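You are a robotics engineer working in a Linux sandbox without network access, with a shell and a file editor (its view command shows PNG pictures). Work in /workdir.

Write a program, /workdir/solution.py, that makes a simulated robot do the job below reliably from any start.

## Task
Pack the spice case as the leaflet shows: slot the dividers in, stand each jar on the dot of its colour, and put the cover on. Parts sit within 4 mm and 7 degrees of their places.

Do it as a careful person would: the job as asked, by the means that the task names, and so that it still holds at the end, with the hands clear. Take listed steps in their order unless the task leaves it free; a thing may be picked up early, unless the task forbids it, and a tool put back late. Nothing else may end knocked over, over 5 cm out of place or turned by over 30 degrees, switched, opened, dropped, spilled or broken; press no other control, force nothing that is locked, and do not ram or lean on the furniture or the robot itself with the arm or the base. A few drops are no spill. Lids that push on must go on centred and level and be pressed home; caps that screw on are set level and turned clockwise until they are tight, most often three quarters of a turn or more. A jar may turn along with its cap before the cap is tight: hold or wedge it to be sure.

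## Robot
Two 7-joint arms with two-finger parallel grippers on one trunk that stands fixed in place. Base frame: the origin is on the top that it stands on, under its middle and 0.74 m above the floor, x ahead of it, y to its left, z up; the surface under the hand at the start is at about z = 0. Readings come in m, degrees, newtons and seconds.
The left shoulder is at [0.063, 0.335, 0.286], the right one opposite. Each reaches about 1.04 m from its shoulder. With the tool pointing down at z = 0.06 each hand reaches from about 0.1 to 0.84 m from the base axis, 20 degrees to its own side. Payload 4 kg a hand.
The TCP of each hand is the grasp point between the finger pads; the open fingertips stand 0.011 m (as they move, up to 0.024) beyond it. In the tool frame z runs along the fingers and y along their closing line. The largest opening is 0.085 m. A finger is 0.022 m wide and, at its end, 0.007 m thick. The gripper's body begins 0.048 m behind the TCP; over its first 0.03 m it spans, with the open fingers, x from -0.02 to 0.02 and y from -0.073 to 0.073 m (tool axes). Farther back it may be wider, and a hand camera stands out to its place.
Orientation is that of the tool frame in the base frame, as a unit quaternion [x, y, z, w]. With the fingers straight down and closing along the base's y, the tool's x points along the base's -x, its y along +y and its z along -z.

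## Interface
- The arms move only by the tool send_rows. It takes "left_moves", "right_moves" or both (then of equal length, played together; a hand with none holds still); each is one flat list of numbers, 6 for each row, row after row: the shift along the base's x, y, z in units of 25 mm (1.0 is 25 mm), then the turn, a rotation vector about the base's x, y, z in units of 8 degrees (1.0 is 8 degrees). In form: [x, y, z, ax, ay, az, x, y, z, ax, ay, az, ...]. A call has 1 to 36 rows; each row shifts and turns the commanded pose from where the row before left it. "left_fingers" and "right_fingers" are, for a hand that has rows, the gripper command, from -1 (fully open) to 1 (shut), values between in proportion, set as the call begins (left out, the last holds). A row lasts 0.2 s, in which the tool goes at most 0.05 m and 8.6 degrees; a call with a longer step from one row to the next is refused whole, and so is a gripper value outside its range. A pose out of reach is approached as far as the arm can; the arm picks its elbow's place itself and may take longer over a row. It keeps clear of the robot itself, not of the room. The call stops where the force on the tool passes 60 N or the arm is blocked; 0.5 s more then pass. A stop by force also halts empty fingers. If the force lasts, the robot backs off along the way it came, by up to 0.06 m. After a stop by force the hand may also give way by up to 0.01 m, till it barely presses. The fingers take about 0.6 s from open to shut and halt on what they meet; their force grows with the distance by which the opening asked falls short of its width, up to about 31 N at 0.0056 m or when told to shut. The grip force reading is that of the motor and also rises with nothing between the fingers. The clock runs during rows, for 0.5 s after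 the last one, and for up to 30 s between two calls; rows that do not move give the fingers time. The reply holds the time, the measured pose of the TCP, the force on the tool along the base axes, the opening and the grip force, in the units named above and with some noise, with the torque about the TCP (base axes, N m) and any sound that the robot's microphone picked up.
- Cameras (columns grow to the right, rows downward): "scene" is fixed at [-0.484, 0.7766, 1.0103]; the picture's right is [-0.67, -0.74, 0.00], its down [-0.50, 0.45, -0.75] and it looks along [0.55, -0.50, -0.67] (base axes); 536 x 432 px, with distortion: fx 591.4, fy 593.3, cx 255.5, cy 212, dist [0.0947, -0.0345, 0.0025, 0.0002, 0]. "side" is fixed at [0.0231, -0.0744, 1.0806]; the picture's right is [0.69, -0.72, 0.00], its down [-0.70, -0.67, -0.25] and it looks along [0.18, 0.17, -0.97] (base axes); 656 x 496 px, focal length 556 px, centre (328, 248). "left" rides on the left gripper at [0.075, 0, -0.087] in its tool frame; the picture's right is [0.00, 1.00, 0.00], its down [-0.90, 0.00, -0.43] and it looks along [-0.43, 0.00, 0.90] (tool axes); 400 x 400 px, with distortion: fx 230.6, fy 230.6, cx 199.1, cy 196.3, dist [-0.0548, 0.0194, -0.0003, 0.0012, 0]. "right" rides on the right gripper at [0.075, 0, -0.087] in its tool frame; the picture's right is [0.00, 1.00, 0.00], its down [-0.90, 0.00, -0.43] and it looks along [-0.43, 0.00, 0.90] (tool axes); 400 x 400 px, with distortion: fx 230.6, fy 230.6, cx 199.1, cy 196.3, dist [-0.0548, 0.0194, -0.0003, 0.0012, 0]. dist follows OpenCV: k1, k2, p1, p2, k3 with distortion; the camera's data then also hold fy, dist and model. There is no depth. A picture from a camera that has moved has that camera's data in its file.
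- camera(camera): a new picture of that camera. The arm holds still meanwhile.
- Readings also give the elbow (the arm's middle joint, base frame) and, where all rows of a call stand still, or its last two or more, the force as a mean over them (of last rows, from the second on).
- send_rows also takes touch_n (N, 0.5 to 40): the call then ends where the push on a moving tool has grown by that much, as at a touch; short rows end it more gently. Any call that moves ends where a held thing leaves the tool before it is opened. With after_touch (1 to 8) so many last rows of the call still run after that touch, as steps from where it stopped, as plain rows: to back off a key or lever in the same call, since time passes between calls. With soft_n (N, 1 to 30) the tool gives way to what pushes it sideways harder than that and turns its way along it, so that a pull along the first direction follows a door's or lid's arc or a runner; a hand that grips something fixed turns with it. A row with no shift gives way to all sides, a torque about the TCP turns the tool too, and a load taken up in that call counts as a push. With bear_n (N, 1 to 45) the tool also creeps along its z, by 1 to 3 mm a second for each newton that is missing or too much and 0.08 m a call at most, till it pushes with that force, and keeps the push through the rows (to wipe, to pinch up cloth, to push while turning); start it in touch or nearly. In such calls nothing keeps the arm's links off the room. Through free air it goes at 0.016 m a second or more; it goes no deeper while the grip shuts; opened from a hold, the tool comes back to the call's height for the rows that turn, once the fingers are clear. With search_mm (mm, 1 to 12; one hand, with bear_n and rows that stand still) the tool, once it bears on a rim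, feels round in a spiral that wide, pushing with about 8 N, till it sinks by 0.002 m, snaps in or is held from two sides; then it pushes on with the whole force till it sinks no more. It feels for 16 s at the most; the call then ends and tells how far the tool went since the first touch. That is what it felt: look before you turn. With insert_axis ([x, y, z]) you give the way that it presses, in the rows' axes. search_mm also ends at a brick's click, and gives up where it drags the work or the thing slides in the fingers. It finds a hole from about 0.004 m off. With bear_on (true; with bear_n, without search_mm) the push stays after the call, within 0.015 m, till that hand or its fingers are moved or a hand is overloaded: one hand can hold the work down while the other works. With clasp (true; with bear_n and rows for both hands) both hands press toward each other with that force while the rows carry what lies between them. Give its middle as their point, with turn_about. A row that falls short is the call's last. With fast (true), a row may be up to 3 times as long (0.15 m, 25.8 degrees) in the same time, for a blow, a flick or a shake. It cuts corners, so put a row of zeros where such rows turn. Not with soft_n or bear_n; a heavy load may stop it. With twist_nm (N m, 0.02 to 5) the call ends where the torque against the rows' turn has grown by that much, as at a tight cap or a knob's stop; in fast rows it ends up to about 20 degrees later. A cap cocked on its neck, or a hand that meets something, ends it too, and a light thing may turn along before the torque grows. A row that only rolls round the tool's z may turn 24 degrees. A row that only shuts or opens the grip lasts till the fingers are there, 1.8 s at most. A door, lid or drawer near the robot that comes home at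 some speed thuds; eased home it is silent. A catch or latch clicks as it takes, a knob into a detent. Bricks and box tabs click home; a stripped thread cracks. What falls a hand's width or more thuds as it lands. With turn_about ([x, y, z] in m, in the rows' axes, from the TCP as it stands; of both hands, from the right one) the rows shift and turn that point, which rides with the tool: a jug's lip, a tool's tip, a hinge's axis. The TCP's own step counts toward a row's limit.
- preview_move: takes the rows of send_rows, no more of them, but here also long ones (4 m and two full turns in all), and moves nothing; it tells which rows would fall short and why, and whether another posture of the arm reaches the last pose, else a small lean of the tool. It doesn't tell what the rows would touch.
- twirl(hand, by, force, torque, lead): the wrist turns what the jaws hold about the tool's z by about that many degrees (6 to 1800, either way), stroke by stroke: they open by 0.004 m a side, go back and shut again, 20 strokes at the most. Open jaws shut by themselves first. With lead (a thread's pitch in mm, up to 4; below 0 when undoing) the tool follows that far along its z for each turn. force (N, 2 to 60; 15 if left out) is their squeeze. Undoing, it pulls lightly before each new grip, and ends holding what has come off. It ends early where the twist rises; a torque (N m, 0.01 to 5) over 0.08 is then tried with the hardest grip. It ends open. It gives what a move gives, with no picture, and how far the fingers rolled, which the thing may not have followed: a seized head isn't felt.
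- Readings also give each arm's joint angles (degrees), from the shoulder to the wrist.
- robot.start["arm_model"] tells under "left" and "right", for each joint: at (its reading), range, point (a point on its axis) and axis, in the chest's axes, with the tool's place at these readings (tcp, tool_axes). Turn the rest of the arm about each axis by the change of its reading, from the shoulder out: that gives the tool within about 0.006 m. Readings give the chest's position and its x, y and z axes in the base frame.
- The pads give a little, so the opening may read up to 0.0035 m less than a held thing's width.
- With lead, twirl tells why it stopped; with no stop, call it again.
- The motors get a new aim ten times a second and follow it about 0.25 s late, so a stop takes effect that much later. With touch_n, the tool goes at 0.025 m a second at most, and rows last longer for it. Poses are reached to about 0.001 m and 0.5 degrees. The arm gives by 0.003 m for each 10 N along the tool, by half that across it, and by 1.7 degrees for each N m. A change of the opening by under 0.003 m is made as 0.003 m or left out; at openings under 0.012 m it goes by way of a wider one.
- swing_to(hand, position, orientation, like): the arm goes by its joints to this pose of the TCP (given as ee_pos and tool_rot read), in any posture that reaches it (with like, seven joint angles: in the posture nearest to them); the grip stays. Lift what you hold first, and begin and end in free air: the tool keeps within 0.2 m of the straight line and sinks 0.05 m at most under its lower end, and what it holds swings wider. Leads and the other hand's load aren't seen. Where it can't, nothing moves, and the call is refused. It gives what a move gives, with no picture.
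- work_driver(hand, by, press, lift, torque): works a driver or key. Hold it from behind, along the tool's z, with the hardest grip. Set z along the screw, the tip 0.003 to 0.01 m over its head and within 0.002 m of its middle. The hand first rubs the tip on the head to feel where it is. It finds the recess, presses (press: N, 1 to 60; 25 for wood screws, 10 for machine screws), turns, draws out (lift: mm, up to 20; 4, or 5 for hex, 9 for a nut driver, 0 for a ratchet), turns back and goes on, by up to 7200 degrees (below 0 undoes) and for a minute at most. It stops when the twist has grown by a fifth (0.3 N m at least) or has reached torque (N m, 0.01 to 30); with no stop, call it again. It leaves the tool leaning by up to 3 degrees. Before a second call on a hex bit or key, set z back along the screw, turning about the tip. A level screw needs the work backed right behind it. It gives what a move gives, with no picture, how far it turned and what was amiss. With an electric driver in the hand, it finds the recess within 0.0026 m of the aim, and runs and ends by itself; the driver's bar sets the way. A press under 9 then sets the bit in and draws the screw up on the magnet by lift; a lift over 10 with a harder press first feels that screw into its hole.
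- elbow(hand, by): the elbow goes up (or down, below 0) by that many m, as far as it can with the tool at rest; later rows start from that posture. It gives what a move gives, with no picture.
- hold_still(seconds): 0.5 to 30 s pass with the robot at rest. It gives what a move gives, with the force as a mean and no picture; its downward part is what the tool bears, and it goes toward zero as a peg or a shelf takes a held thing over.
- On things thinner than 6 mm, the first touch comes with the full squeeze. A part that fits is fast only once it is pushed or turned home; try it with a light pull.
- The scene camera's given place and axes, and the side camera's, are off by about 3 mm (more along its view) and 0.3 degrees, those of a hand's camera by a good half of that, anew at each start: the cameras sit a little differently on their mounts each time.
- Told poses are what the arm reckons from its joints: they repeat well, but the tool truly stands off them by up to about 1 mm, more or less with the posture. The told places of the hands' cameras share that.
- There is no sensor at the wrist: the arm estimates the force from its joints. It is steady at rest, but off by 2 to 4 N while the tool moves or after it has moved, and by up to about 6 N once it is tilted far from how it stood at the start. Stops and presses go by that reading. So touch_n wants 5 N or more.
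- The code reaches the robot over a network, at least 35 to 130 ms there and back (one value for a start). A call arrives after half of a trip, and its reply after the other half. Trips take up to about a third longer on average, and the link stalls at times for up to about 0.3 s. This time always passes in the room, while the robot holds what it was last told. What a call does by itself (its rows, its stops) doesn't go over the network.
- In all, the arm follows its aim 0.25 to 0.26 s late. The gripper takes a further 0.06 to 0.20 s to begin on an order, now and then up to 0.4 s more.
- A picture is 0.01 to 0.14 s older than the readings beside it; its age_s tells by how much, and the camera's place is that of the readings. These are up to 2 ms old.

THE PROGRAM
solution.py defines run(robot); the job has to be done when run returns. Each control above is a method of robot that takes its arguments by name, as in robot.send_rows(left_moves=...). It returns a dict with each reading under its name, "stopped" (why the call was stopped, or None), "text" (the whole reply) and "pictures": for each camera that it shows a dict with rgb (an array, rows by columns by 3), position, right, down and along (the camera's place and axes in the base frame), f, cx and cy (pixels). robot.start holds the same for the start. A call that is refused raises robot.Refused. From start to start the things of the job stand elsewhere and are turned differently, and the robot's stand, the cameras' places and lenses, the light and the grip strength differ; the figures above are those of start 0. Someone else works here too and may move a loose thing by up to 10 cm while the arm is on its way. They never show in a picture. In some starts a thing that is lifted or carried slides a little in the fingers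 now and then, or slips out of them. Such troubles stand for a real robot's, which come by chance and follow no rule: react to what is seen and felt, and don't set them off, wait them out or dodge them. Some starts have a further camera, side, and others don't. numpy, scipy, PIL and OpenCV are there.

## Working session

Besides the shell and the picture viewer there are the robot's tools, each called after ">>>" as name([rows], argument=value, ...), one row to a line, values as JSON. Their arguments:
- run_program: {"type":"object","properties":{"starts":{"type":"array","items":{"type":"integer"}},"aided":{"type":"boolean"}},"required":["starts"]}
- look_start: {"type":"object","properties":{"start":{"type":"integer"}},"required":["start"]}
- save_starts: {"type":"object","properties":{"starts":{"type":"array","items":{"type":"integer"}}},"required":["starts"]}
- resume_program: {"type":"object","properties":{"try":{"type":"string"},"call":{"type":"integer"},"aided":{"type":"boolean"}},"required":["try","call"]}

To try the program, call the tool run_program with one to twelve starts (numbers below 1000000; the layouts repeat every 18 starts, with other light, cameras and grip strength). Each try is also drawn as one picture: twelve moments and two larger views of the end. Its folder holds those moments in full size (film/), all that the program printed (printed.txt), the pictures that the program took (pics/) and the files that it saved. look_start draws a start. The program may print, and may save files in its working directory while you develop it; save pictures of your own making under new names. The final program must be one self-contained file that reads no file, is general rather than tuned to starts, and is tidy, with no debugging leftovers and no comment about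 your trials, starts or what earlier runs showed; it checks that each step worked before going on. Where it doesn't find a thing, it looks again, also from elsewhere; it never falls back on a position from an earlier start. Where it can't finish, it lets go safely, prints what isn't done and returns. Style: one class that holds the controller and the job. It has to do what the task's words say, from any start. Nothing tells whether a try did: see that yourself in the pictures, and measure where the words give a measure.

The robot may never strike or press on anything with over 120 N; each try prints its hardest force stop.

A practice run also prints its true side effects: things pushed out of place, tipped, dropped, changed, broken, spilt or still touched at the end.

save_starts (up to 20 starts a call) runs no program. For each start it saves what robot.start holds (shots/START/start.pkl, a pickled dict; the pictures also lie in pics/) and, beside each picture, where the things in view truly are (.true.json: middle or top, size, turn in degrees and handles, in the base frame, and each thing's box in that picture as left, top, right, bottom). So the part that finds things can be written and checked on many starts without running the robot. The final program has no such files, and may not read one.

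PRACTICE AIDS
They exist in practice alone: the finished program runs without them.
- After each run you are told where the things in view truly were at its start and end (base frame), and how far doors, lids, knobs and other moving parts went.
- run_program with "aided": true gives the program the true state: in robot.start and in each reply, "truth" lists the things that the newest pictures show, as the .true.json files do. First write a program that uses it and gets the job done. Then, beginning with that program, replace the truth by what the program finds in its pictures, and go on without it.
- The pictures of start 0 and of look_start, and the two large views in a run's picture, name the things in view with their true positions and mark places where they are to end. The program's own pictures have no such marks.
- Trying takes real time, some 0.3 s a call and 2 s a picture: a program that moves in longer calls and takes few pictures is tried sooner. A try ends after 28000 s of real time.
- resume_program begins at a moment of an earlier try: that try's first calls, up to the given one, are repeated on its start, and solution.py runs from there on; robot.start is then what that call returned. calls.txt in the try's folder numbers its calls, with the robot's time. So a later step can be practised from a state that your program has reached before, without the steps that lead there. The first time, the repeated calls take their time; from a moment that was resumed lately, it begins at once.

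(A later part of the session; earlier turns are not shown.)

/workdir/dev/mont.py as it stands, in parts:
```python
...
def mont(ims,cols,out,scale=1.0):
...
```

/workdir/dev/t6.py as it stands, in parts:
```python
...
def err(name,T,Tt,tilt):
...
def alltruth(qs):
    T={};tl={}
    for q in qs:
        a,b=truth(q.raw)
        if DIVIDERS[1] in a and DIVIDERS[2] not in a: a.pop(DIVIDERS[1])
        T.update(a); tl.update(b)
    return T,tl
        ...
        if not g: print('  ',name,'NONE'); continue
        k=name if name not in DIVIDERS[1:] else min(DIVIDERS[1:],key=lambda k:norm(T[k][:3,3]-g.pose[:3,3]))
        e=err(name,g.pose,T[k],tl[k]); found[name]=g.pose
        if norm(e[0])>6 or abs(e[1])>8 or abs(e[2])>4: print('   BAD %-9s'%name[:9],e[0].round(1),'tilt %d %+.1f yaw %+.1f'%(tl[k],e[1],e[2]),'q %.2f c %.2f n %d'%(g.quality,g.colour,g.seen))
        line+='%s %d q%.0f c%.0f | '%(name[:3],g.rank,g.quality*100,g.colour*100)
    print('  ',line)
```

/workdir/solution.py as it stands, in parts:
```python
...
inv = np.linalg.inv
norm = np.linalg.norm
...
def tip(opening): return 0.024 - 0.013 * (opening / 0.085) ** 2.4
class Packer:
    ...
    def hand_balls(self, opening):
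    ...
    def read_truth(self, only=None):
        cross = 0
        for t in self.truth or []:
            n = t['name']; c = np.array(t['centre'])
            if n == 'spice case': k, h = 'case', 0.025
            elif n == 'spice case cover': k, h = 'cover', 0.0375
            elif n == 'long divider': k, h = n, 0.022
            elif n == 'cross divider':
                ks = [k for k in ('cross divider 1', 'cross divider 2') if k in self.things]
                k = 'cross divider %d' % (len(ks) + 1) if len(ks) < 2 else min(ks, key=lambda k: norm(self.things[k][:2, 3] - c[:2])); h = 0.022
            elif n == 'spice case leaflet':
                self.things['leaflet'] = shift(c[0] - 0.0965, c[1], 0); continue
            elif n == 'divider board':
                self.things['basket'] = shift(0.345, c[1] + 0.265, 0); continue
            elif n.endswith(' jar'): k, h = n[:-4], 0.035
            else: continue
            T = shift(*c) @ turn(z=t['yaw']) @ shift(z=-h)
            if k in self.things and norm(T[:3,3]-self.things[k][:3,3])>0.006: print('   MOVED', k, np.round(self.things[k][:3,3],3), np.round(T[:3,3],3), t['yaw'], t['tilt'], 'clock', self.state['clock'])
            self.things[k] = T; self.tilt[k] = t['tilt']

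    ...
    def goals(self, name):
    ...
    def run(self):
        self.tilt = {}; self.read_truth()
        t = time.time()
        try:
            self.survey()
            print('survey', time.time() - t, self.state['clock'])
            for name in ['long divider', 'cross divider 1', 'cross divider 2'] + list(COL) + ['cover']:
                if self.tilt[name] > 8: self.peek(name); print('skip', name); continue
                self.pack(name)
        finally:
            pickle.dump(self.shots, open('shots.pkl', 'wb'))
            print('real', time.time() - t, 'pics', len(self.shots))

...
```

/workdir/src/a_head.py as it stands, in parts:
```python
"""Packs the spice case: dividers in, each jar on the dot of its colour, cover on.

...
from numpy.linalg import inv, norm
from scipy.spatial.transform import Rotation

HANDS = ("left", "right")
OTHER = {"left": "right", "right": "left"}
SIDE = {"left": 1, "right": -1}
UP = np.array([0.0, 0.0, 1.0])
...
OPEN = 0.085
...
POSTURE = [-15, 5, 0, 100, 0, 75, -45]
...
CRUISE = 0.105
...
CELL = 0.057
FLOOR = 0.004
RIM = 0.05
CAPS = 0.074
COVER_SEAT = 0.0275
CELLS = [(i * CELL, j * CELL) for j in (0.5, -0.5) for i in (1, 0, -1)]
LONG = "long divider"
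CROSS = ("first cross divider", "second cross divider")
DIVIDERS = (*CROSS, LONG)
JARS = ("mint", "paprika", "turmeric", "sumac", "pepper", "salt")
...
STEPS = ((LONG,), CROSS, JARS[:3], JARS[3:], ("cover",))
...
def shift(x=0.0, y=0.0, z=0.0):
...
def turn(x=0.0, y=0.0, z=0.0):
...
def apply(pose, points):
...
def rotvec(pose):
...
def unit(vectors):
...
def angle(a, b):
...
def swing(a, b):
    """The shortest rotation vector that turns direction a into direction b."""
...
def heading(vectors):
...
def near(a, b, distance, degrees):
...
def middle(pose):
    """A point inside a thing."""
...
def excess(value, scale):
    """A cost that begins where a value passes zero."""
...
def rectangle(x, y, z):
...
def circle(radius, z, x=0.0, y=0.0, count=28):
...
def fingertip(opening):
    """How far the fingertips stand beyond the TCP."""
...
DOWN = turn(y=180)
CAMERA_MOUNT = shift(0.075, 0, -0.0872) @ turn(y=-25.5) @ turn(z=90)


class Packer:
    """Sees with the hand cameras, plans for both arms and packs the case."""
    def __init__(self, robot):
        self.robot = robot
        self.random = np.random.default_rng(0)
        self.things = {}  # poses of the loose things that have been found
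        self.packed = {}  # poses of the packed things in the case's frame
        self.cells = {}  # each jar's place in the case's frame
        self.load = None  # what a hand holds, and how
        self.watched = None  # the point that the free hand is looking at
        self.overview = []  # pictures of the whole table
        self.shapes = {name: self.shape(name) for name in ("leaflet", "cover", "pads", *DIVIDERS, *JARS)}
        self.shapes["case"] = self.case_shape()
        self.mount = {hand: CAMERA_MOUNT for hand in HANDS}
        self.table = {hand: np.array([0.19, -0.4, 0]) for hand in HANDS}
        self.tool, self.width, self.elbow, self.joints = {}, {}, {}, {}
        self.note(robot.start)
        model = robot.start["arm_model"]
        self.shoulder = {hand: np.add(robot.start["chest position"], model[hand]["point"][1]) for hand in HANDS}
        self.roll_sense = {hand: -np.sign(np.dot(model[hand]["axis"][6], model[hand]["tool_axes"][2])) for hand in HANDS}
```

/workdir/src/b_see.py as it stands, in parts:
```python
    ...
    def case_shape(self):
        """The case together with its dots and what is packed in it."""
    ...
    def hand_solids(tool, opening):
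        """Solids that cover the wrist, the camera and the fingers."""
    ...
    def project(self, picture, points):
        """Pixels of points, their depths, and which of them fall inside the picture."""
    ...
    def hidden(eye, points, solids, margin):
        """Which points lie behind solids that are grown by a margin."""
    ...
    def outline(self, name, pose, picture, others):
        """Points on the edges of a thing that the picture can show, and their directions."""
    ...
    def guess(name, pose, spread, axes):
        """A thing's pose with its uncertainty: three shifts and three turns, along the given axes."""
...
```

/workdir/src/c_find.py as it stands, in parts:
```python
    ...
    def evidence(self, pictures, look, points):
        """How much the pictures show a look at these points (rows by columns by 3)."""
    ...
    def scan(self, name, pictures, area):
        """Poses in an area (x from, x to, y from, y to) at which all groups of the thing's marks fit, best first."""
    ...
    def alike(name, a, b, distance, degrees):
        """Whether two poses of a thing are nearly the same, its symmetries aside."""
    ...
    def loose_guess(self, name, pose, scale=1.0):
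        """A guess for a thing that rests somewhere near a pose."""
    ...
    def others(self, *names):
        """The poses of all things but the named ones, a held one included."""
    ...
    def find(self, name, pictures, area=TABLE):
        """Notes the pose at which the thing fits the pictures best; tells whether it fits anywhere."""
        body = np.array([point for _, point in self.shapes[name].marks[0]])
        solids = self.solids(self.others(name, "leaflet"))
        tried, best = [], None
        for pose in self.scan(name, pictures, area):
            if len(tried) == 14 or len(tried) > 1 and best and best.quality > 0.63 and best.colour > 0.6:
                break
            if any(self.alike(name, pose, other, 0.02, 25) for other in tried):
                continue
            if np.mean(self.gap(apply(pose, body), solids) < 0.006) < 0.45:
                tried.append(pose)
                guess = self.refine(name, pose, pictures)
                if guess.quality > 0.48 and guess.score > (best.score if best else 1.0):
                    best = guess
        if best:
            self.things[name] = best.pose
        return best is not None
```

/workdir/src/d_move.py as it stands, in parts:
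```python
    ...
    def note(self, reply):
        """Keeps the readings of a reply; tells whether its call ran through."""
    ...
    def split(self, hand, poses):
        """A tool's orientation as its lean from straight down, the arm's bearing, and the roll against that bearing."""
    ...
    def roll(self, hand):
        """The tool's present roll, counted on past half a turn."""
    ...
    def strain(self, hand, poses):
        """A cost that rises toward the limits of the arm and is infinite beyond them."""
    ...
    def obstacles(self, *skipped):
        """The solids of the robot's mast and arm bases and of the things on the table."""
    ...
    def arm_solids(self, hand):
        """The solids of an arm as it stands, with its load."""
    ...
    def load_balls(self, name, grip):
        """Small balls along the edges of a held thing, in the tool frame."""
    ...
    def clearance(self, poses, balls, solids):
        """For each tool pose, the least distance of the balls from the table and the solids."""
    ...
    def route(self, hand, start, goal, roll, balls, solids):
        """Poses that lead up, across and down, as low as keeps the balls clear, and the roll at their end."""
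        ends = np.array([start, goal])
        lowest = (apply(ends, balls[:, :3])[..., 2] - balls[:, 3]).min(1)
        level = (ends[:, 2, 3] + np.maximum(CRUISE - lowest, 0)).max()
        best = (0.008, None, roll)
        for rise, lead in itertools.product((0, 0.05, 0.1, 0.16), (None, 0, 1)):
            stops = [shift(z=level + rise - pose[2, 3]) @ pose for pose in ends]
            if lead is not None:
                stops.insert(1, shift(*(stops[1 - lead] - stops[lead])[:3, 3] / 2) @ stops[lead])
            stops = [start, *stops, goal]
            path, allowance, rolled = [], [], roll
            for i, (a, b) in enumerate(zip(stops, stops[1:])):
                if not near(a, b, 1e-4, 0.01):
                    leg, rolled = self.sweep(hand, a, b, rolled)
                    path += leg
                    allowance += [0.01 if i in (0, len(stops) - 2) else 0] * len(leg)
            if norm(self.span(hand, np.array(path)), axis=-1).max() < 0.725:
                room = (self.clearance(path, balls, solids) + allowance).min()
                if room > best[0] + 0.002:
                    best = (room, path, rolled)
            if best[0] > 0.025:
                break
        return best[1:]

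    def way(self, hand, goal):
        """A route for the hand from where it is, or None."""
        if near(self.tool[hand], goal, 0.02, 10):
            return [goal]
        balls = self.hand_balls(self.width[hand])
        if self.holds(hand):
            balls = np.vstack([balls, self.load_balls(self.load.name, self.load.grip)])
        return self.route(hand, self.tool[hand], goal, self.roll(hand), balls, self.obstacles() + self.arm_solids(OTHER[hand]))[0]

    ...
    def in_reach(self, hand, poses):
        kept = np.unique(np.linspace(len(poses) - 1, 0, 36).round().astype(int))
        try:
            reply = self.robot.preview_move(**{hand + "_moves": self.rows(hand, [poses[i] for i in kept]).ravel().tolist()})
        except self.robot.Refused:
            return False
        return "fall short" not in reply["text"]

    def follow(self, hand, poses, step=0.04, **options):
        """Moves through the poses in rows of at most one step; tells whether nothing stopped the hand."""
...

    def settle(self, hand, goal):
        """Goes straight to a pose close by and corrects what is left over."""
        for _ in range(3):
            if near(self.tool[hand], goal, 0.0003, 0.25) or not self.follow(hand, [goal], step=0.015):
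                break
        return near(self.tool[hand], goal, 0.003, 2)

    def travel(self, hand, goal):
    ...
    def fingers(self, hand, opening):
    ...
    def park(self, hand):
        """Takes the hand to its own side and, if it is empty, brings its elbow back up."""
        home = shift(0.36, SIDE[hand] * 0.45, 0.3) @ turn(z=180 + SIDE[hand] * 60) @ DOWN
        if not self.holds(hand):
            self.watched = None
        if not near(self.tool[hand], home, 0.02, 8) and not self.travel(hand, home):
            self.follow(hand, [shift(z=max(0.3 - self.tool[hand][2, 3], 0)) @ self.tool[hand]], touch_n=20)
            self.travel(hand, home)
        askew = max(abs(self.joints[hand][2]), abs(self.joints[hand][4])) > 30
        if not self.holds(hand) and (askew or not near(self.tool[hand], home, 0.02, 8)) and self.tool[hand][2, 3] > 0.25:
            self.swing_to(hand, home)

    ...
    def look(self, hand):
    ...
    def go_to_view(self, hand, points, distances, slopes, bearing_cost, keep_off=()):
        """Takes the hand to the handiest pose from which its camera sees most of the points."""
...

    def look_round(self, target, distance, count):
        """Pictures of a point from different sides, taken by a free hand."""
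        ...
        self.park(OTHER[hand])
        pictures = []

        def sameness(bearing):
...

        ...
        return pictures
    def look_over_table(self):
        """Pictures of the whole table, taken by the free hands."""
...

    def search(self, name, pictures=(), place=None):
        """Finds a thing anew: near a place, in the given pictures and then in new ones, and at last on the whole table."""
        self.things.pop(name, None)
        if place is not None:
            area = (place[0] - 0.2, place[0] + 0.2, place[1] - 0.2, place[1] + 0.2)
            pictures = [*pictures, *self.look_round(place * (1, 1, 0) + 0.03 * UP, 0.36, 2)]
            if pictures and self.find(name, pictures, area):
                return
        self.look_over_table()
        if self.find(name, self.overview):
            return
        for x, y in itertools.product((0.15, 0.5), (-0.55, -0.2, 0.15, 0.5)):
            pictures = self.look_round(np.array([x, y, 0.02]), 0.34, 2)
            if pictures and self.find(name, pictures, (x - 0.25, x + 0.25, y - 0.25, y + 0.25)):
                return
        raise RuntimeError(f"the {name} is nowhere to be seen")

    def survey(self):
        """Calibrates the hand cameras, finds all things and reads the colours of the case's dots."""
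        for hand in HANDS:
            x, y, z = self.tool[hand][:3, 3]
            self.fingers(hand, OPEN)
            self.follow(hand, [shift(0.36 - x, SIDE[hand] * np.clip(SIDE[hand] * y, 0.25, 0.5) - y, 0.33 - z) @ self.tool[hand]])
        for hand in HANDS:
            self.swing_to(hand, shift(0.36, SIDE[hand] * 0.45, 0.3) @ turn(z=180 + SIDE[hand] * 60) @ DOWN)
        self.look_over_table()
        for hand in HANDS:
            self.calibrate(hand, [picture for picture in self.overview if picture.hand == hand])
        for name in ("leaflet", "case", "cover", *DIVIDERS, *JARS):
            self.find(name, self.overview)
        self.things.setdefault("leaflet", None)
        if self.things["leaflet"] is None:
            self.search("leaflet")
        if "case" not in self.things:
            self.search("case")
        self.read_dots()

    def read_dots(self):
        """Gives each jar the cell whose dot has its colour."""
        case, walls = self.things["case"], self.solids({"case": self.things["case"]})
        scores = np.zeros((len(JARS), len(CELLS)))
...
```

```bash
cd /workdir; python - <<'EOF'
s=open('src/d_move.py').read()
a=s.index('    def search(self')
s=s[:a]+'''    def search(self, name, pictures=(), place=None):
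        """Finds a thing anew: near a place, in the given pictures and in new ones, and then on the whole table."""
        self.things.pop(name, None)
        if place is not None:
            pictures = [*pictures, *self.look_round(place * (1, 1, 0) + 0.03 * UP, 0.36, 2)]
            if self.find(name, pictures, np.repeat(place[:2], 2) + (-0.2, 0.2, -0.2, 0.2)):
                return True
        self.look_over_table()
        if self.find(name, self.overview):
            return True
        for x, y in itertools.product((0.15, 0.5), (-0.55, -0.2, 0.15, 0.5)):
            if self.find(name, self.look_round(np.array([x, y, 0.02]), 0.34, 2), (x - 0.25, x + 0.25, y - 0.25, y + 0.25)):
                return True
        return False

    def survey(self):
        """Calibrates the hand cameras, finds the things and reads the colours of the case's dots."""
        for hand in HANDS:
            x, y, z = self.tool[hand][:3, 3]
            self.fingers(hand, OPEN)
            self.follow(hand, [shift(0.36 - x, SIDE[hand] * np.clip(SIDE[hand] * y, 0.25, 0.5) - y, 0.33 - z) @ self.tool[hand]])
        for hand in HANDS:
            self.swing_to(hand, HOME[hand])
        self.look_over_table()
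        for hand in HANDS:
            self.calibrate(hand, [picture for picture in self.overview if picture.hand == hand])
        for name in ("leaflet", "case", "cover", *DIVIDERS, *JARS):
            self.find(name, self.overview)
        if "leaflet" not in self.things:
            self.search("leaflet")
        if "case" not in self.things and not self.search("case"):
            raise RuntimeError("the case is nowhere to be seen")
        if not self.read_dots(self.sources["case"]) and not self.read_dots(self.look_round(middle(self.things["case"]), 0.3, 3)):
            raise RuntimeError("the colours of the dots cannot be read")

    def read_dots(self, pictures):
        """Gives each jar the cell whose dot has its colour; tells whether the colours were plain to see."""
        case, walls = self.things["case"], self.solids({"case": self.things["case"]})
        scores = np.zeros((len(JARS), len(CELLS)))
        for j, cell in enumerate(CELLS):
            points = apply(case, circle(0.009, FLOOR, *cell, 6))
            views = [p for p in pictures if not self.hidden(self.eye(p)[:3, 3], points, walls, -0.001).any()]
            if views:
                scores[:, j] = [self.evidence(views, jar, points[None]).mean() for jar in JARS]
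        jars, cells = linear_sum_assignment(-scores)
        self.cells = {JARS[i]: CELLS[j] for i, j in zip(jars, cells)}
        self.shapes["case"] = self.case_shape()
        return np.sort(scores[jars, cells])[1] > 0.3

'''
s=s.replace('''        home = shift(0.36, SIDE[hand] * 0.45, 0.3) @ turn(z=180 + SIDE[hand] * 60) @ DOWN
''','''        home = HOME[hand]
''')
s=s.replace('''    def settle(self, hand, goal):
        """Goes straight to a pose close by and corrects what is left over."""
        for _ in range(3):
            if near(self.tool[hand], goal, 0.0003, 0.25) or not self.follow(hand, [goal], step=0.015):
                break
        return near(self.tool[hand], goal, 0.003, 2)
''','''    def settle(self, hand, goal, touch=10):
        """Feels its way straight to a pose close by and corrects what is left over."""
        for _ in range(3):
            if near(self.tool[hand], goal, 0.0004, 0.3) or not self.follow(hand, [goal], step=0.005, touch_n=touch):
                break
        return near(self.tool[hand], goal, 0.004, 3)
''')
open('src/d_move.py','w').write(s)
s=open('src/a_head.py').read()
s=s.replace('from scipy.spatial','from scipy.optimize import linear_sum_assignment\nfrom scipy.spatial')
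s=s.replace('@ turn(z=90)\n','@ turn(z=90)\nHOME = {hand: shift(0.36, SIDE[hand] * 0.45, 0.3) @ turn(z=180 + SIDE[hand] * 60) @ DOWN for hand in HANDS}\n')
s=s.replace('''        self.packed = {}''','''        self.sources = {}  # the pictures in which each was found
        self.packed = {}''')
open('src/a_head.py','w').write(s)
s=open('src/c_find.py').read()
s=s.replace("self.things[name] = best.pose","self.things[name], self.sources[name] = best.pose, pictures")
s=s.replace("for pose in self.scan(name, pictures, area):","for pose in self.scan(name, pictures, area) if pictures else ():")
open('src/c_find.py','w').write(s)
EOF
cat > src/e_job.py <<'EOF'
    # ------------------------------------------------------------------ planning

    def grasps(self, name):
        """Tool poses in the thing's frame, the width that the fingers close on, and the opening to come in with."""
        def grasp(point, spin, lean, depth, width):
            return shift(*point) @ turn(z=spin) @ turn(y=lean) @ DOWN @ shift(z=depth - fingertip(width))

        def corner(lean):
            """How far the corner of a leaning finger lies below the middle of its tip."""
            return 0.011 * abs(np.sin(np.radians(lean)))

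        pose = self.things[name]
        if name == "cover":
            return [grasp((0, 0, 0.052 + corner(lean)), spin, lean, 0, 0.006)
                    for spin in (0, 180) for lean in (0, -10, 10, -20, 20)], 0.006, 0.03
        if name in DIVIDERS:
            return [grasp((x, 0, 0.022 + corner(lean)), spin, lean, 0, 0.003) for x in ((0,) if name == LONG else (-0.022, 0.022))
                    for spin in (0, 180) for lean in range(-36, 37, 6)], 0.003, 0.024
        if pose[2, 2] > 0.7:
            return [grasp((0, 0, 0.0625), spin, lean, (0.01 - corner(lean)) / np.cos(np.radians(lean)), 0.036)
                    for spin in range(0, 360, 15) for lean in (0, -12, 12, -20, 20, -28, 28, -36, 36)], 0.036, 0.056
        top = heading(pose[2, :2])
        return [grasp((0, 0, 0.026), top + spin + 90 - 90 * s, s * lean, 0.008, 0.05)
                for s in (-1, 1) for spin in range(-16, 17, 8) for lean in range(30, 141, 10)], 0.05, 0.07

    def places(self, name):
        """The poses at which a thing sits in the case."""
        if name in JARS:
            place, turns = shift(*self.cells[name], FLOOR), range(0, 360, 15)
        elif name in CROSS:
            place, turns = shift((CROSS.index(name) - 0.5) * CELL, 0, FLOOR), (90, -90)
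        else:
            place, turns = shift(z=FLOOR if name == LONG else COVER_SEAT), (0, 180)
        return np.array([self.things["case"] @ place @ turn(z=z) for z in turns])

    def free_spots(self, name):
        """Points of bare table with room round them, handy for an arm and not far from the thing."""
        spots = np.array(list(itertools.product(np.arange(0.14, 0.56, 0.02), np.arange(-0.66, 0.66, 0.02), [0])))
        bare = self.evidence(self.overview, "table", spots[:, None] + [(0, 0, 0), *circle(0.04, 0, count=8)]).min(1)
        room = self.gap(spots + 0.03 * UP, self.obstacles(name))
        reach = np.min([norm(spots[:, :2] - self.shoulder[hand][:2], axis=1) for hand in HANDS], 0)
        costs = (excess(0.6 - bare, 0.2) + excess(0.1 - room, 0.03) + ((reach - 0.38) / 0.1) ** 2
                 + 3 * norm(spots - self.things[name][:3, 3], axis=1) + 3 * norm(spots - self.things["case"][:3, 3], axis=1))
        chosen = []
        for i in np.argsort(costs):
            if len(chosen) < 5 and room[i] > 0.05 and bare[i] > 0.25 and all(norm(spots[i] - spot) > 0.06 for spot in chosen):
                chosen.append(spots[i])
        return chosen

    def crowding(self, name, poses, stations, margin):
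        """A cost for a hand that comes close to other things at its stations (distance back, opening)."""
        solids = self.obstacles(name)
        room = np.min([self.clearance(poses @ shift(z=-back), self.hand_balls(opening), solids) for back, opening in stations], 0)
        rear = np.array([ball for ball in self.hand_balls(OPEN) if ball[2] < -0.09])
        return np.where(room > 0.001, 3 * excess(margin - room, margin), np.inf) + excess(CRUISE - self.clearance(poses, rear, []), 0.03)

    def put_costs(self, hand, name, starts, grasps, goals, width):
        """The cost of carrying a thing from tool poses with their grasps (rows) to each of the goals (columns)."""
        puts = goals[None] @ grasps[:, None]
        costs = np.maximum(self.strain(hand, puts), self.strain(hand, shift(z=0.09) @ puts))
        costs += np.abs(self.split(hand, puts)[2] - self.split(hand, starts)[2][:, None]) / 300 + 0.3 * puts[..., 0, 1] ** 2
        usable = np.isfinite(costs)
        if usable.any():
            costs[usable] += self.crowding(name, puts[usable], ((0, width + 0.009), (0.05, width + 0.009), (0.09, OPEN)), 0.008)
        return costs

    def options(self, name, goals):
        """The ways of taking a thing to one of the goals, best first."""
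        grasps, width, opening = self.grasps(name)
        grasps = np.array(grasps)
        picks = self.things[name] @ grasps
        shared = self.crowding(name, picks, ((0, width), (0, opening), (0.035, OPEN), (0.09, OPEN)), 0.015)
        shared += (angle(picks[:, :3, 2], -UP) / (25 if self.things[name][2, 2] > 0.7 else 70)) ** 2
        options = []
        for hand in HANDS:
            costs = shared + np.maximum(self.strain(hand, picks), self.strain(hand, picks @ shift(z=-0.09)))
            costs += np.abs(self.split(hand, picks)[2] - self.roll(hand)) / 720 + 2 * norm(picks[0, :2, 3] - self.shoulder[hand][:2])
            usable = np.flatnonzero(np.isfinite(costs))
            if len(usable) and len(goals):
                for i, row in zip(usable, self.put_costs(hand, name, picks[usable], grasps[usable], np.array(goals), width)):
                    if np.isfinite(row.min()):
                        options.append(SimpleNamespace(name=name, hand=hand, grasp=grasps[i], goal=goals[row.argmin()],
                                                       width=width, opening=opening, cost=costs[i] + row.min()))
        return sorted(options, key=lambda option: option.cost)

    def plan(self, name, goals):
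        """The best way of taking a thing to one of the goals for which there is a route that the arm can follow."""
        failed = []
        for plan in self.options(name, goals):
            hand, pick, put = plan.hand, self.things[name] @ plan.grasp, plan.goal @ plan.grasp
            if any(h == hand and near(pick, pose, 0.03, 16) for h, pose in failed):
                continue
            self.park(OTHER[hand])
            arm = self.arm_solids(OTHER[hand])
            loaded = np.vstack([self.hand_balls(plan.width), self.load_balls(name, inv(plan.grasp))])
            there = self.way(hand, pick @ shift(z=-0.09))
            across = self.route(hand, shift(z=0.04) @ pick, shift(z=0.08) @ put, self.split(hand, pick)[2], loaded, self.obstacles(name) + arm)
            if there and across and self.in_reach(hand, [*there, pick, *across, put]):
                return plan
            failed.append((hand, pick))
            if len(failed) == 12:
                break
        return None

    def detour(self, name):
        """A move on the table that makes a thing easier to pack: standing it up, laying it better or clearing a jar from beside it."""
        here = self.things[name][:3, 3]
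        beside = sorted((jar for jar in JARS if jar in self.things and norm(self.things[jar][:3, 3] - here) < 0.16),
                        key=lambda jar: norm(self.things[jar][:3, 3] - here))
        for jar in beside:
            spots, pose = self.free_spots(jar), self.things[jar]
            plan = self.plan(jar, [shift(*spot) @ turn(z=z) for spot in spots for z in range(0, 360, 20)])
            if not plan and pose[2, 2] < 0.7:
                laid = turn(*swing(pose[:3, 2], np.array([1.0, 0, 0]) * np.sign(pose[0, 2]))) @ shift(*-middle(pose)) @ pose
                plan = self.plan(jar, [shift(*spot + 0.025 * UP) @ turn(z=z + min((heading(spot - self.shoulder[h]) for h in HANDS), key=abs))
                                       @ laid for spot in spots for z in (-105, -90, -75, 75, 90, 105)])
            if plan:
                return plan
        return None

    # ------------------------------------------------------------------ handling

    def back_off(self, hand):
        self.follow(hand, [self.tool[hand] @ shift(z=-0.04), self.tool[hand] @ shift(z=-0.09)], step=0.02)
        self.fingers(hand, OPEN)

    def pick(self, plan):
        """Takes a thing, looking at it twice on the way in; tells whether it is held."""
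        hand, name = plan.hand, plan.name
        for back in (0.09, 0.035):
            before = self.things[name]
            station = before @ plan.grasp @ shift(z=-back)
            if not (self.travel(hand, station) if back == 0.09 else self.follow(hand, [station], step=0.015)):
                return False
            picture = self.look(hand)
            alone = self.refine(name, before, [picture])
            if alone.quality < 0.5 or name in JARS and alone.colour < 0.3 or not self.alike(name, before, alone.pose, 0.012, 15):
                self.follow(hand, [self.tool[hand] @ shift(z=back - 0.09)])
                self.search(name, [picture], middle(before))
                return False
            self.sources[name] = [picture, *self.sources[name]]
            self.things[name] = self.refine(name, before, self.sources[name]).pose
        pick = self.things[name] @ plan.grasp
        self.fingers(hand, plan.opening)
        if self.settle(hand, pick @ shift(z=-0.028)) and self.settle(hand, pick):
            self.fingers(hand, 0)
            if abs(self.width[hand] - plan.width) < 0.0012 + 0.06 * plan.width:
                self.load = SimpleNamespace(hand=hand, name=name, width=plan.width, grip=inv(plan.grasp), origin=self.things.pop(name))
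                self.follow(hand, [shift(z=0.04) @ self.tool[hand]], step=0.01)
                return self.gripping()
            self.fingers(hand, plan.opening)
        self.back_off(hand)
        self.search(name, place=middle(self.things[name]))
        return False

    def gripping(self):
        """Whether the load is still between the fingers; if it has slipped out, it is looked for."""
        if self.load and self.width[self.load.hand] < 0.5 * self.load.width:
            load, self.load = self.load, None
            place = middle(self.tool[load.hand] @ load.grip)
            self.robot.hold_still(seconds=3)
            self.follow(load.hand, [shift(z=0.04) @ self.tool[load.hand]])
            self.fingers(load.hand, OPEN)
            self.search(load.name, place=place)
        return self.load is not None

    def release(self):
        load, self.load = self.load, None
        self.things[load.name], self.sources[load.name] = self.tool[load.hand] @ load.grip, []
        self.fingers(load.hand, load.width + 0.009)
        self.back_off(load.hand)

    def pictures(self, hand):
        """What a hand's camera shows, and the other's if it is watching."""
        return [self.look(hand)] + ([self.look(OTHER[hand])] if self.watched is not None else [])

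    def sight(self, with_case=True):
        """Measures the load in the fingers and the case together; tells for each whether it was seen."""
        load, pictures = self.load, self.pictures(self.load.hand)
        tool, best = pictures[0].tool, None
        for scale in (1, 3):
            spread = (0.003 * scale, 0.0003, 0.003 * scale, 1.5 if load.name in JARS else 0.4, 3.5 * scale, 0.3)
            guesses = [self.guess(load.name, tool @ load.grip, spread, tool @ shift(z=0.015))]
            guesses += [self.loose_guess("case", self.things["case"], 0.7)] * with_case
            self.fit(guesses, pictures, self.others(*(guess.name for guess in guesses)))
            if not best or guesses[0].quality > best[0].quality:
                best = guesses
            if best[0].quality > 0.62:
                break
        seen = [guess.quality > 0.45 for guess in best]
        if seen[0]:
            load.grip = inv(tool) @ best[0].pose
        if with_case and seen[1]:
            self.things["case"] = best[1].pose
        return seen

    def best_place(self):
        """The load's place in the case that suits the hand best, or None if it can reach none."""
        load, places = self.load, self.places(self.load.name)
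        costs = self.put_costs(load.hand, load.name, self.tool[load.hand][None], inv(load.grip)[None], places, load.width)[0]
        costs -= 2 * np.array([near(self.tool[load.hand], place @ inv(load.grip), 0.2, 8) for place in places])
        return places[costs.argmin()] if np.isfinite(costs.min()) else None

    def hover(self, goal):
        """The tool's pose when the load is just above all that is in the case."""
        top = CAPS if set(JARS) & set(self.packed) else RIM
        return shift(z=top + 0.008 - goal[2, 3]) @ goal @ inv(self.load.grip)

    def watch(self, goal):
        """Has the free hand look at the load and the case from the side, clear of the other hand's way down and up."""
        load = self.load
        if self.watched is None:
            put = goal @ inv(load.grip)
            points = np.vstack([apply(self.tool[load.hand], self.load_balls(load.name, load.grip)[::4, :3]),
                                apply(self.things["case"], rectangle(0.0875, 0.059, RIM) + rectangle(0.0875, 0.059, 0))])
            across = heading(put[:3, 1])
            if self.go_to_view(OTHER[load.hand], points, (0.28, 0.32), (55, 45, 35),
                               lambda bearing: 2 * np.sin(np.radians(bearing - across)) ** 2,
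                               self.hand_solids(put, load.width) + self.hand_solids(put @ shift(z=-0.09), OPEN)):
                self.watched = self.tool[load.hand]

    def aim(self):
        """Brings the load over its place until the pictures show it there; returns that place, or None."""
        hand = self.load.hand
        for _ in range(6):
            goal = self.best_place()
            if goal is None:
                break
            if self.watched is not None and not near(self.watched, self.hover(goal), 0.02, 12):
                self.park(OTHER[hand])
            arrived = self.travel(hand, self.hover(goal))
            if arrived:
                self.watch(goal)
                load_seen, case_seen = self.sight()
            if not self.gripping():
                break
            if not arrived or not load_seen:
                self.park(OTHER[hand])
            elif not case_seen:
                self.park(OTHER[hand])
                if not self.search("case", place=middle(self.things["case"])):
                    raise RuntimeError("the case is nowhere to be seen")
            elif self.best_place() is not None and near(self.tool[hand], self.hover(self.best_place()), 0.005, 3):
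                return self.best_place()
        return None

    def misfit(self, name, pose):
        """How a pose differs from the thing's place in the case: sideways, in height and in angle."""
        places = self.places(name)
        error = inv(places[np.argmax(places[:, :3, 0] @ pose[:3, 0])]) @ pose
        return norm(middle(error)[:2]), error[2, 3], angle(error[:3, 2], UP) if name in JARS else norm(rotvec(error))

    def lower(self, goal, offset, touch):
        """Lowers the load from above its place, first just past the rim and then home; tells whether it got there."""
        load = self.load
        aside = shift(*offset * unit(np.cross(self.tool[load.hand][:3, 1], UP)))
        if not self.settle(load.hand, aside @ shift(z=RIM + 0.004 - goal[2, 3]) @ goal @ inv(load.grip)):
            return False
        for height in (0,) if load.name in JARS else (RIM - 0.01 - goal[2, 3], 0):
            self.follow(load.hand, [aside @ shift(z=height - 0.001) @ goal @ inv(load.grip)], step=0.003, touch_n=touch)
            if self.width[load.hand] < 0.5 * load.width or not all(self.sight()):
                return False
            sideways, high, turned = self.misfit(load.name, self.tool[load.hand] @ load.grip)
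            if sideways > 0.0035 or high > height + 0.0025 or turned > 3:
                return False
            places = self.places(load.name)
            goal, aside = places[np.argmax(places[:, :3, 0] @ goal[:3, 0])], np.eye(4)
        return True

    def insert(self):
        """Puts the load in its place; where it catches, it is lifted and tried again a little to one side."""
        hand, name = self.load.hand, self.load.name
        for offset, touch in ((0, 7), (0, 9), (0.0012, 9), (-0.0012, 9), (0.0024, 12), (-0.0024, 12)):
            goal = self.aim()
            if goal is None:
                break
            if self.lower(goal, offset, touch):
                self.release()
                self.inspect(name, self.pictures(hand))
                break
            self.follow(hand, [shift(z=max(self.hover(goal)[2, 3] - self.tool[hand][2, 3], 0)) @ self.tool[hand]], step=0.01)
            if not self.gripping():
                break
        if self.watched is not None:
            self.park(OTHER[hand])
        if self.load:
            self.set_down(self.load.origin)

    def inspect(self, name, pictures):
        """Measures a thing that has been let go together with the case, from elsewhere too if need be."""
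        place = middle(self.things[name])
        for _ in range(2):
            guesses = [self.loose_guess(each, self.things[each], 0.6) for each in (name, "case")]
            if pictures and min(guess.quality for guess in self.fit(guesses, pictures, self.others(name, "case"))) > 0.45:
                self.things.update({guess.name: guess.pose for guess in guesses})
                self.sources[name] = pictures
                return
            pictures = self.look_round(place, 0.3, 2)
        self.search("case", pictures, place)
        self.search(name, pictures, place)

    def set_down(self, goal):
        """Sets the load down on the table."""
        load = self.load
        self.travel(load.hand, shift(z=0.04) @ goal @ inv(load.grip))
        if self.gripping():
            self.sight(with_case=False)
            self.settle(load.hand, shift(z=0.02) @ goal @ inv(load.grip))
            self.follow(load.hand, [shift(z=-0.002) @ goal @ inv(load.grip)], step=0.003, touch_n=7)
            self.release()

    # ------------------------------------------------------------------ the job

    def pack(self, name):
        """Works on a thing until the pictures show it in its place."""
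        for _ in range(12):
            for each in ("case", name):
                if each not in self.things and not self.search(each):
                    raise RuntimeError(f"the {each} is nowhere to be seen")
            sideways, high, turned = self.misfit(name, self.things[name])
            if sideways < 0.0035 and abs(high) < 0.003 and turned < 5:
                place = inv(self.things["case"]) @ self.places(name)[0]
                del self.things[name]
                self.packed[name] = place
                self.shapes["case"] = self.case_shape()
                return
            plan = self.plan(name, self.places(name))
            if plan:
                if self.pick(plan):
                    self.insert()
                continue
            plan = self.detour(name)
            if not plan:
                raise RuntimeError(f"no hand can take the {name}")
            if self.pick(plan):
                self.set_down(plan.goal)
        raise RuntimeError(f"the {name} does not go into its place")

    def effort(self, name):
        options = self.options(name, self.places(name)) if name in self.things else []
        return options[0].cost if options else np.inf

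    def run(self):
        try:
            self.survey()
            for step in STEPS:
                while not set(step) <= set(self.packed):
                    self.pack(min((name for name in step if name not in self.packed), key=self.effort))
            print("The case is packed.")
        except (RuntimeError, self.robot.Refused) as reason:
            print(f"Stopped: {reason}. Not packed: {', '.join(name for step in STEPS for name in step if name not in self.packed)}.")
            if self.load:
                self.set_down(self.load.origin)
        for hand in HANDS:
            self.park(hand)


def run(robot):
    Packer(robot).run()
EOF
python - <<'EOF'
s=open('/workdir/src/d_move.py').read()
s=s.replace('''as low as keeps the balls clear, and the roll at their end."""''','''as low as keeps the balls clear; None if there is no room."""''')
s=s.replace("best = (0.008, None, roll)","best = (0.008, None)").replace("best = (room, path, rolled)","best = (room, path)").replace("return best[1:]","return best[1]").replace("self.arm_solids(OTHER[hand]))[0]","self.arm_solids(OTHER[hand]))")
open('/workdir/src/d_move.py','w').write(s)
s=open('/workdir/src/a_head.py').read()
s=s.replace("# the point that the free hand is looking at","# the pose of the holding hand that the free hand is watching")
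open('/workdir/src/a_head.py','w').write(s)
EOF
cat > dev/tail.py <<'EOF'


# ============================== development logging (not part of the final program)
import pickle, time, traceback
np.set_printoptions(precision=2, suppress=True, linewidth=200)


class Spy:
    def __init__(self, robot):
        self._r = robot; self.start = robot.start; self.Refused = robot.Refused; self.n = 0
        self.truth = robot.start.get("truth"); self.clock = 0; self.last = robot.start; self.log = None
    def __getattr__(self, name):
        f = getattr(self._r, name)
        def call(**k):
            self.n += 1
            try:
                r = f(**k)
            except self.Refused as e:
                self.log("  REFUSED", name, str(e)[:200]); raise
            if r.get("truth") is not None: self.truth = r["truth"]
            if "clock" in r: self.clock = r["clock"]
            if "left_ee_pos" in r: self.last = r
            if r.get("stopped"): self.log("  stop:", str(r["stopped"])[:110], "touch", k.get("touch_n"))
            if name == "preview_move" and "fall short" in r["text"]: self.log("  preview:", r["text"][:160])
            for line in r.get("text", "").split("\n"):
                if "sound" in line.lower() or "heard" in line.lower(): self.log("  SOUND", line[:150])
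            return r
        return call


class Debug(Packer):
    def __init__(self, robot):
        self.file = open("log.txt", "w"); self.shots = []; self.t0 = time.time()
        robot = Spy(robot); robot.log = self.log
        super().__init__(robot)
    def log(self, *a):
        print("%3d %4.0f" % (self.robot.n, self.robot.clock), *a, file=self.file, flush=True)
    def true(self, name, pose):
        key = {"case": "spice case", "cover": "spice case cover"}.get(name, "cross divider" if name in CROSS else name + " jar" if name in JARS else name)
        h = {"case": .025, "cover": .0375}.get(name, .035 if name in JARS else .022)
        c = apply(pose, [(0, 0, h)])[0]
        ts = [t for t in self.robot.truth or [] if t["name"] == key]
        s = "(%.3f %.3f %.3f t%.0f y%.0f)" % (*c, angle(pose[:3, 2], UP), heading(pose[:3, 2 if name in JARS else 0]))
        if not ts: return s
        t = min(ts, key=lambda t: norm(c - t["centre"]))
        return s + " err %s tilt %s yaw %+.1f" % (((c - t["centre"]) * 1000).round(1), t["tilt"], 0 if name in JARS else (heading(pose[:3, 0]) - t["yaw"] + 90) % 180 - 90)
    def develop(self, hand, shot):
        p = super().develop(hand, shot)
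        st = {k: v for k, v in self.robot.last.items() if k not in ("pictures", "truth", "arm_model")}
        tag = "/".join(f.name for f in traceback.extract_stack()[:-2] if f.name in ("survey", "search", "pick", "aim", "lower", "insert", "inspect", "set_down", "look_round", "hand_over"))
        self.shots.append(dict(shot, hand=hand, name=tag, state=st, truth=self.robot.truth, call=self.robot.n, things=dict(self.things), packed=dict(self.packed), cells=dict(self.cells),
                               load=self.load and dict(vars(self.load))))
        p.index = len(self.shots) - 1
        return p
    def calibrate(self, hand, pictures):
        super().calibrate(hand, pictures)
        self.log("mount", hand, (self.mount[hand] - CAMERA_MOUNT)[:3, 3] * 1000, self.table[hand], len(pictures))
    def refine(self, name, pose, pictures):
        g = super().refine(name, pose, pictures)
        self.log("    refine", name, [p.index for p in pictures][:3], "q %.2f c %.2f n %d" % (g.quality, g.colour, g.seen), self.true(name, g.pose))
        return g
    def find(self, name, *a):
        r = super().find(name, *a); self.log("  find", name, r and self.true(name, self.things[name])); return r
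    def search(self, name, *a, **k):
        self.log("SEARCH", name); return super().search(name, *a, **k)
    def read_dots(self, p):
        r = super().read_dots(p); self.log("dots", r, {k: tuple(np.round(np.array(v) / CELL, 1)) for k, v in self.cells.items()}); return r
    def plan(self, name, goals):
        t = time.time(); p = super().plan(name, goals)
        if p:
            a, b = self.split(p.hand, self.things[name] @ p.grasp), self.split(p.hand, p.goal @ p.grasp)
            self.log("PLAN", name, p.hand, "cost %.2f lean %.0f/%.0f roll %.0f/%.0f" % (p.cost, norm(a[0]), norm(b[0]), a[2], b[2]), "goal", p.goal[:3, 3].round(3), "%.1fs" % (time.time() - t))
        else: self.log("NO PLAN", name, len(goals))
        return p
    def pick(self, plan):
        r = super().pick(plan); self.log("  pick", r, "width", self.width[plan.hand], self.joints[plan.hand]); return r
    def travel(self, hand, goal):
        r = super().travel(hand, goal)
        if not r: self.log("  TRAVEL FAILED", hand, goal[:3, 3].round(3), self.tool[hand][:3, 3].round(3), self.joints[hand])
        return r
    def fit(self, guesses, pictures, others):
        r = super().fit(guesses, pictures, others)
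        if len(guesses) > 1 or self.load and guesses[0].name == self.load.name:
            for g in guesses: self.log("    fit", g.name, [p.index for p in pictures], "q %.2f n %d" % (g.quality, g.seen), "d", (g.change * g.spread * [1e3, 1e3, 1e3, 1, 1, 1]).round(1), self.true(g.name, g.pose))
        return r
    def watch(self, goal):
        w = self.watched; super().watch(goal)
        if w is None:
            o = OTHER[self.load.hand]; e = (self.tool[o] @ CAMERA_MOUNT)
            self.log("  watch", self.watched is not None, "slope %.0f off %.0f" % (angle(e[:3, 2], -UP) - 13.5, (heading(e[:3, 2]) - heading(self.tool[self.load.hand][:3, 1]) + 90) % 180 - 90), self.joints[o])
    def misfit(self, name, pose):
        r = super().misfit(name, pose)
        if r[0] < 0.03: self.log("  misfit", name, "side %.1f high %.1f turn %.1f" % (r[0] * 1000, r[1] * 1000, r[2]))
        return r
    def lower(self, goal, offset, touch):
        r = super().lower(goal, offset, touch); self.log("  lower", offset, touch, "OK" if r else "FAILED"); return r
    def swing_to(self, hand, pose):
        j = self.joints[hand]; super().swing_to(hand, pose); self.log("  swing", hand, j, self.joints[hand])
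    def run(self):
        try:
            super().run()
        except Exception:
            self.log(traceback.format_exc()); print(traceback.format_exc()[-600:])
        finally:
            self.log("END", list(self.packed), "real %.0f" % (time.time() - self.t0), "pics", len(self.shots))
            pickle.dump(self.shots, open("shots.pkl", "wb"))


def run(robot):
    Debug(robot).run()
EOF
cat > dev/build.sh <<'EOF'
#!/bin/bash
cd /workdir; cat src/*.py > solution.py
if [ "$1" != final ]; then cat dev/tail.py >> solution.py; fi
python -m py_compile solution.py && wc -l solution.py; rm -rf __pycache__
EOF
chmod +x dev/build.sh; dev/build.sh
cat > dev/off.py <<'EOF'
import pickle,cv2,numpy as np,sys,glob,time,os
sys.path.insert(0,'/workdir/dev')
np.set_printoptions(precision=2,suppress=True,linewidth=200)
src=''.join(open(f).read() for f in sorted(glob.glob('/workdir/src/*.py')))
exec(compile(src,'core','exec'))
from mont import mont
class Fake:
    Refused=ValueError
    def __init__(s,n=0): s.start=pickle.load(open(f'/workdir/shots/{n}/start.pkl','rb'))
def blank(n=0): return Packer(Fake(n))
def dev(P,p):
    P.note(p['state'])
    q=P.develop(p['hand'],p); q.raw=p; q.name=p['name']; return q
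def truth(p):
    out={};tilt={};k=0
    for t in p['truth'] or []:
        n=t['name']; c=np.array(t['centre'])
        if n=='spice case': key,h='case',.025
        elif n=='spice case cover': key,h='cover',.0375
        elif n=='long divider': key,h=n,.022
        elif n=='cross divider': key,h=CROSS[k],.022; k+=1
        elif 'leaflet' in n: out['leaflet']=shift(c[0]-0.0965,c[1],0); tilt['leaflet']=0; continue
        elif n.endswith(' jar'): key,h=n[:-4],.035
        else: continue
        out[key]=shift(*c)@turn(z=t['yaw'])@shift(z=-h); tilt[key]=t['tilt']
    return out,tilt
def undist(p):
    K=np.array([[p['f'],0,p['cx']-.5],[0,p['f'],p['cy']-.5],[0,0,1]])
    return cv2.undistort(np.ascontiguousarray(p['rgb'][:,:,::-1]),K,np.array(p['dist']))
def draw(P,q,poses,scale=2,crop=None,gamma=0.8,others=None):
    im=cv2.resize((255*(undist(q.raw)/255.)**gamma).astype(np.uint8),None,fx=scale,fy=scale,interpolation=cv2.INTER_CUBIC)
    for n,T in poses.items():
        pts,_=P.outline(n,T,q,{k:v for k,v in {**(others or {}),**poses}.items() if k!=n})
        if len(pts)==0: continue
        for u in P.project(q,pts)[0]:
            cv2.circle(im,tuple(np.round(((u+.5)*scale-.5)*16).astype(int)),16,(255,255,0) if n!='case' else (0,255,0),-1,cv2.LINE_AA,4)
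    if crop is not None:
        c=P.project(q,np.array([crop[0]]))[0][0]; r=crop[1]
        c=np.clip(c,r,400-r); a=np.round((c-r)*scale).astype(int); im=im[a[1]:a[1]+int(2*r*scale),a[0]:a[0]+int(2*r*scale)]
    return np.ascontiguousarray(im[::-1,::-1])
RUNS=['006_start0','007_start19','007_start20','007_start22','007_start24','007_start27','007_start28']
def load(s,cal=True):
    sh=pickle.load(open(f'/workdir/runs/{s}/shots.pkl','rb')); P=blank(); qs=[dev(P,p) for p in sh]
    if cal:
        for h in HANDS: P.calibrate(h,[q for q in qs if q.hand==h and q.name=='survey'])
    return P,qs
def restore(P,q):
    r=q.raw; P.things=dict(r['things']); P.packed=dict(r['packed']); P.cells=dict(r['cells']); P.load=r['load'] and SimpleNamespace(**r['load']); P.shapes['case']=P.case_shape(); P.note(r['state'])
EOF
cat > dev/t14.py <<'EOF'
from off import *
from t6 import err,alltruth
for s in sys.argv[1:] or RUNS:
    P,qs=load(s); sv=[q for q in qs if q.name=='survey']; T,tl=alltruth(sv); print(s); P.overview=sv; line=''
    ref=P.refine; log=[]
    def spy(*a):
        g=ref(*a); log.append(g); return g
    P.refine=spy
    for name in ['leaflet','case','cover',*DIVIDERS,*JARS]:
        log.clear()
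        if not P.find(name,sv): print('  NONE',name,[(round(g.quality,2),round(g.colour,2)) for g in log]); continue
        g=[g for g in log if g.pose is P.things[name]][0]
        k=name if name not in CROSS else min(CROSS,key=lambda k:norm(T[k][:3,3]-g.pose[:3,3]))
        e=err(name,g.pose,T[k],tl[k])
        if name=='case': e=(e[0],e[1],(e[2]+90)%180-90)
        if norm(e[0])>5 or abs(e[1])>6 or abs(e[2])>3: print('   BAD %-9s'%name[:9],e[0].round(1),'tilt %d %+.1f yaw %+.1f'%(tl[k],e[1],e[2]),'q %.2f c %.2f n %d'%(g.quality,g.colour,g.seen))
        line+='%s %d q%.0f c%.0f | '%(name[:3],len(log),g.quality*100,g.colour*100)
    print('  ',line); print('  ',P.read_dots(sv),[tuple(np.round(np.array(v)/CELL,1).tolist()) for v in P.cells.values()])
    for h in HANDS: P.tool[h]=HOME[h]; P.joints[h]=POSTURE; P.elbow[h]=P.shoulder[h]+[0.02,0,0.42]; P.width[h]=OPEN
    P.in_reach=lambda *a:True; P.park=lambda h:None
    for step in STEPS:
        for name in sorted(step,key=P.effort):
            for k in range(4):
                t=time.time(); p=P.plan(name,P.places(name)); direct=bool(p); p=p or P.detour(name)
                if not p: print('   NO PLAN',name); break
                a,b=P.split(p.hand,P.things[p.name]@p.grasp),P.split(p.hand,p.goal@p.grasp)
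                if not direct or p.cost>3: print('   ',name,p.name,direct,p.hand,"cost %.2f lean %.0f/%.0f roll %.0f/%.0f" % (p.cost, norm(a[0]), norm(b[0]), a[2], b[2]),'from',P.things[p.name][:3,3],P.things[p.name][:3,2],"goal", p.goal[:3, 3].round(3),p.goal[:3,2], "%.1fs" % (time.time() - t))
                P.things[p.name]=p.goal
                if direct: break
            P.packed[name]=inv(P.things['case'])@P.places(name)[0]; P.things.pop(name); P.shapes['case']=P.case_shape()
EOF
cd dev; sed -i 's/CELLS/JARS/g; s/DIVIDERS\[1\]/CROSS[0]/g; s/DIVIDERS\[2\]/CROSS[1]/g; s/DIVIDERS\[1:\]/CROSS/g' t6.py; time python t14.py 2>&1 | cut -c1-260
```

```text
1344 solution.py
006_start0
   BAD second cr [ 70.8 -39.6   1.5] tilt 0 +0.5 yaw +0.5 q 0.74 c 0.74 n 120
   BAD long divi [-69.2 -40.8  -0.6] tilt 0 +0.4 yaw +0.1 q 0.54 c 0.71 n 200
   lea 2 q82 c74 | cas 2 q69 c65 | cov 2 q90 c90 | fir 2 q67 c89 | sec 5 q74 c74 | lon 14 q54 c71 | min 2 q66 c78 | pap 14 q62 c85 | tur 14 q60 c76 | sum 2 q66 c81 | pep 2 q64 c78 | sal 2 q69 c78 | 
   True [(-1.0, -0.5), (0.0, -0.5), (1.0, -0.5), (-1.0, 0.5), (0.0, 0.5), (1.0, 0.5)]
007_start19
  NONE long divider [(np.float64(0.24), np.float32(0.7)), (np.float64(0.24), np.float32(0.73)), (np.float64(0.19), np.float32(0.7)), (np.float64(0.23), np.float32(0.72)), (np.float64(0.32), np.float32(0.71)), (np.float64(0.21), np.float32(0.67)), (np.float64(0
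   lea 2 q89 c75 | cas 2 q74 c70 | cov 2 q77 c94 | fir 14 q62 c86 | sec 14 q60 c85 | min 2 q66 c84 | pap 2 q64 c85 | tur 14 q56 c79 | sum 3 q66 c67 | pep 2 q67 c84 | sal 2 q75 c76 | 
   True [(1.0, 0.5), (0.0, 0.5), (-1.0, 0.5), (1.0, -0.5), (0.0, -0.5), (-1.0, -0.5)]
Traceback (most recent call last):
  File "/workdir/dev/t14.py", line 24, in <module>
    t=time.time(); p=P.plan(name,P.places(name)); direct=bool(p); p=p or P.detour(name)
                     ~~~~~~^^^^^^^^^^^^^^^^^^^^^
  File "core", line 964, in plan
  File "core", line 944, in options
  File "core", line 887, in grasps
KeyError: 'long divider'
real	1m0.060s
user	1m18.019s
sys	0m1.389s
```

```bash
cd /workdir/dev; cat > t15.py <<'EOF'
from off import *
from t6 import err,alltruth
ims=[]
for s in sys.argv[1:] or RUNS:
    P,qs=load(s); sv=[q for q in qs if q.name=='survey']; T,tl=alltruth(sv)
    for n in DIVIDERS:
        gs=[np.mean([P.evidence(sv, look, apply(T[n], [[point]])) for look, point in group]) for group in P.shapes[n].marks]
        g=P.refine(n,T[n],sv); c=P.scan(n,sv,TABLE); r=[i for i,p in enumerate(c) if P.alike(n,p,T[n],0.012,8)][:1]
        print(s,n[:5],np.array(gs),'q %.2f'%g.quality,r)
    if s=='007_start19': ims=[draw(P,q,{n:T[n] for n in DIVIDERS},3,(middle(T[LONG]),90)) for q in sv if q.hand=='left']
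mont(ims,3,'/workdir/view/a.png',1)
EOF
python t15.py
```

```text
006_start0 first [0.9  0.91 0.89 0.84] q 0.68 [0]
006_start0 secon [0.76 0.9  0.86 0.85] q 0.62 [3]
006_start0 long  [0.78 0.96 0.87 0.66] q 0.74 [0]
007_start19 first [0.8  0.93 0.86 0.82] q 0.60 [1]
007_start19 secon [0.8  0.96 0.89 0.85] q 0.61 [0]
007_start19 long  [0.47 0.96 0.87 0.52] q 0.60 [264]
007_start20 first [0.82 0.92 0.9  0.79] q 0.63 [1]
007_start20 secon [0.82 0.95 0.91 0.82] q 0.62 [0]
007_start20 long  [0.56 0.95 0.9  0.28] q 0.65 []
007_start22 first [0.81 0.88 0.9  0.78] q 0.60 [0]
007_start22 secon [0.63 0.92 0.92 0.9 ] q 0.62 [2]
007_start22 long  [0.61 0.96 0.91 0.72] q 0.67 [0]
007_start24 first [0.87 0.92 0.89 0.84] q 0.59 [1]
007_start24 secon [0.8  0.88 0.88 0.85] q 0.61 [0]
007_start24 long  [0.7  0.96 0.87 0.66] q 0.65 [8]
007_start27 first [0.82 0.85 0.8  0.87] q 0.57 [2]
007_start27 secon [0.8  0.91 0.83 0.93] q 0.62 [0]
007_start27 long  [0.63 0.95 0.88 0.67] q 0.63 [9]
007_start28 first [0.85 0.95 0.92 0.82] q 0.63 [1]
007_start28 secon [0.84 0.94 0.91 0.8 ] q 0.62 [0]
007_start28 long  [0.48 0.96 0.9  0.26] q 0.70 []
```

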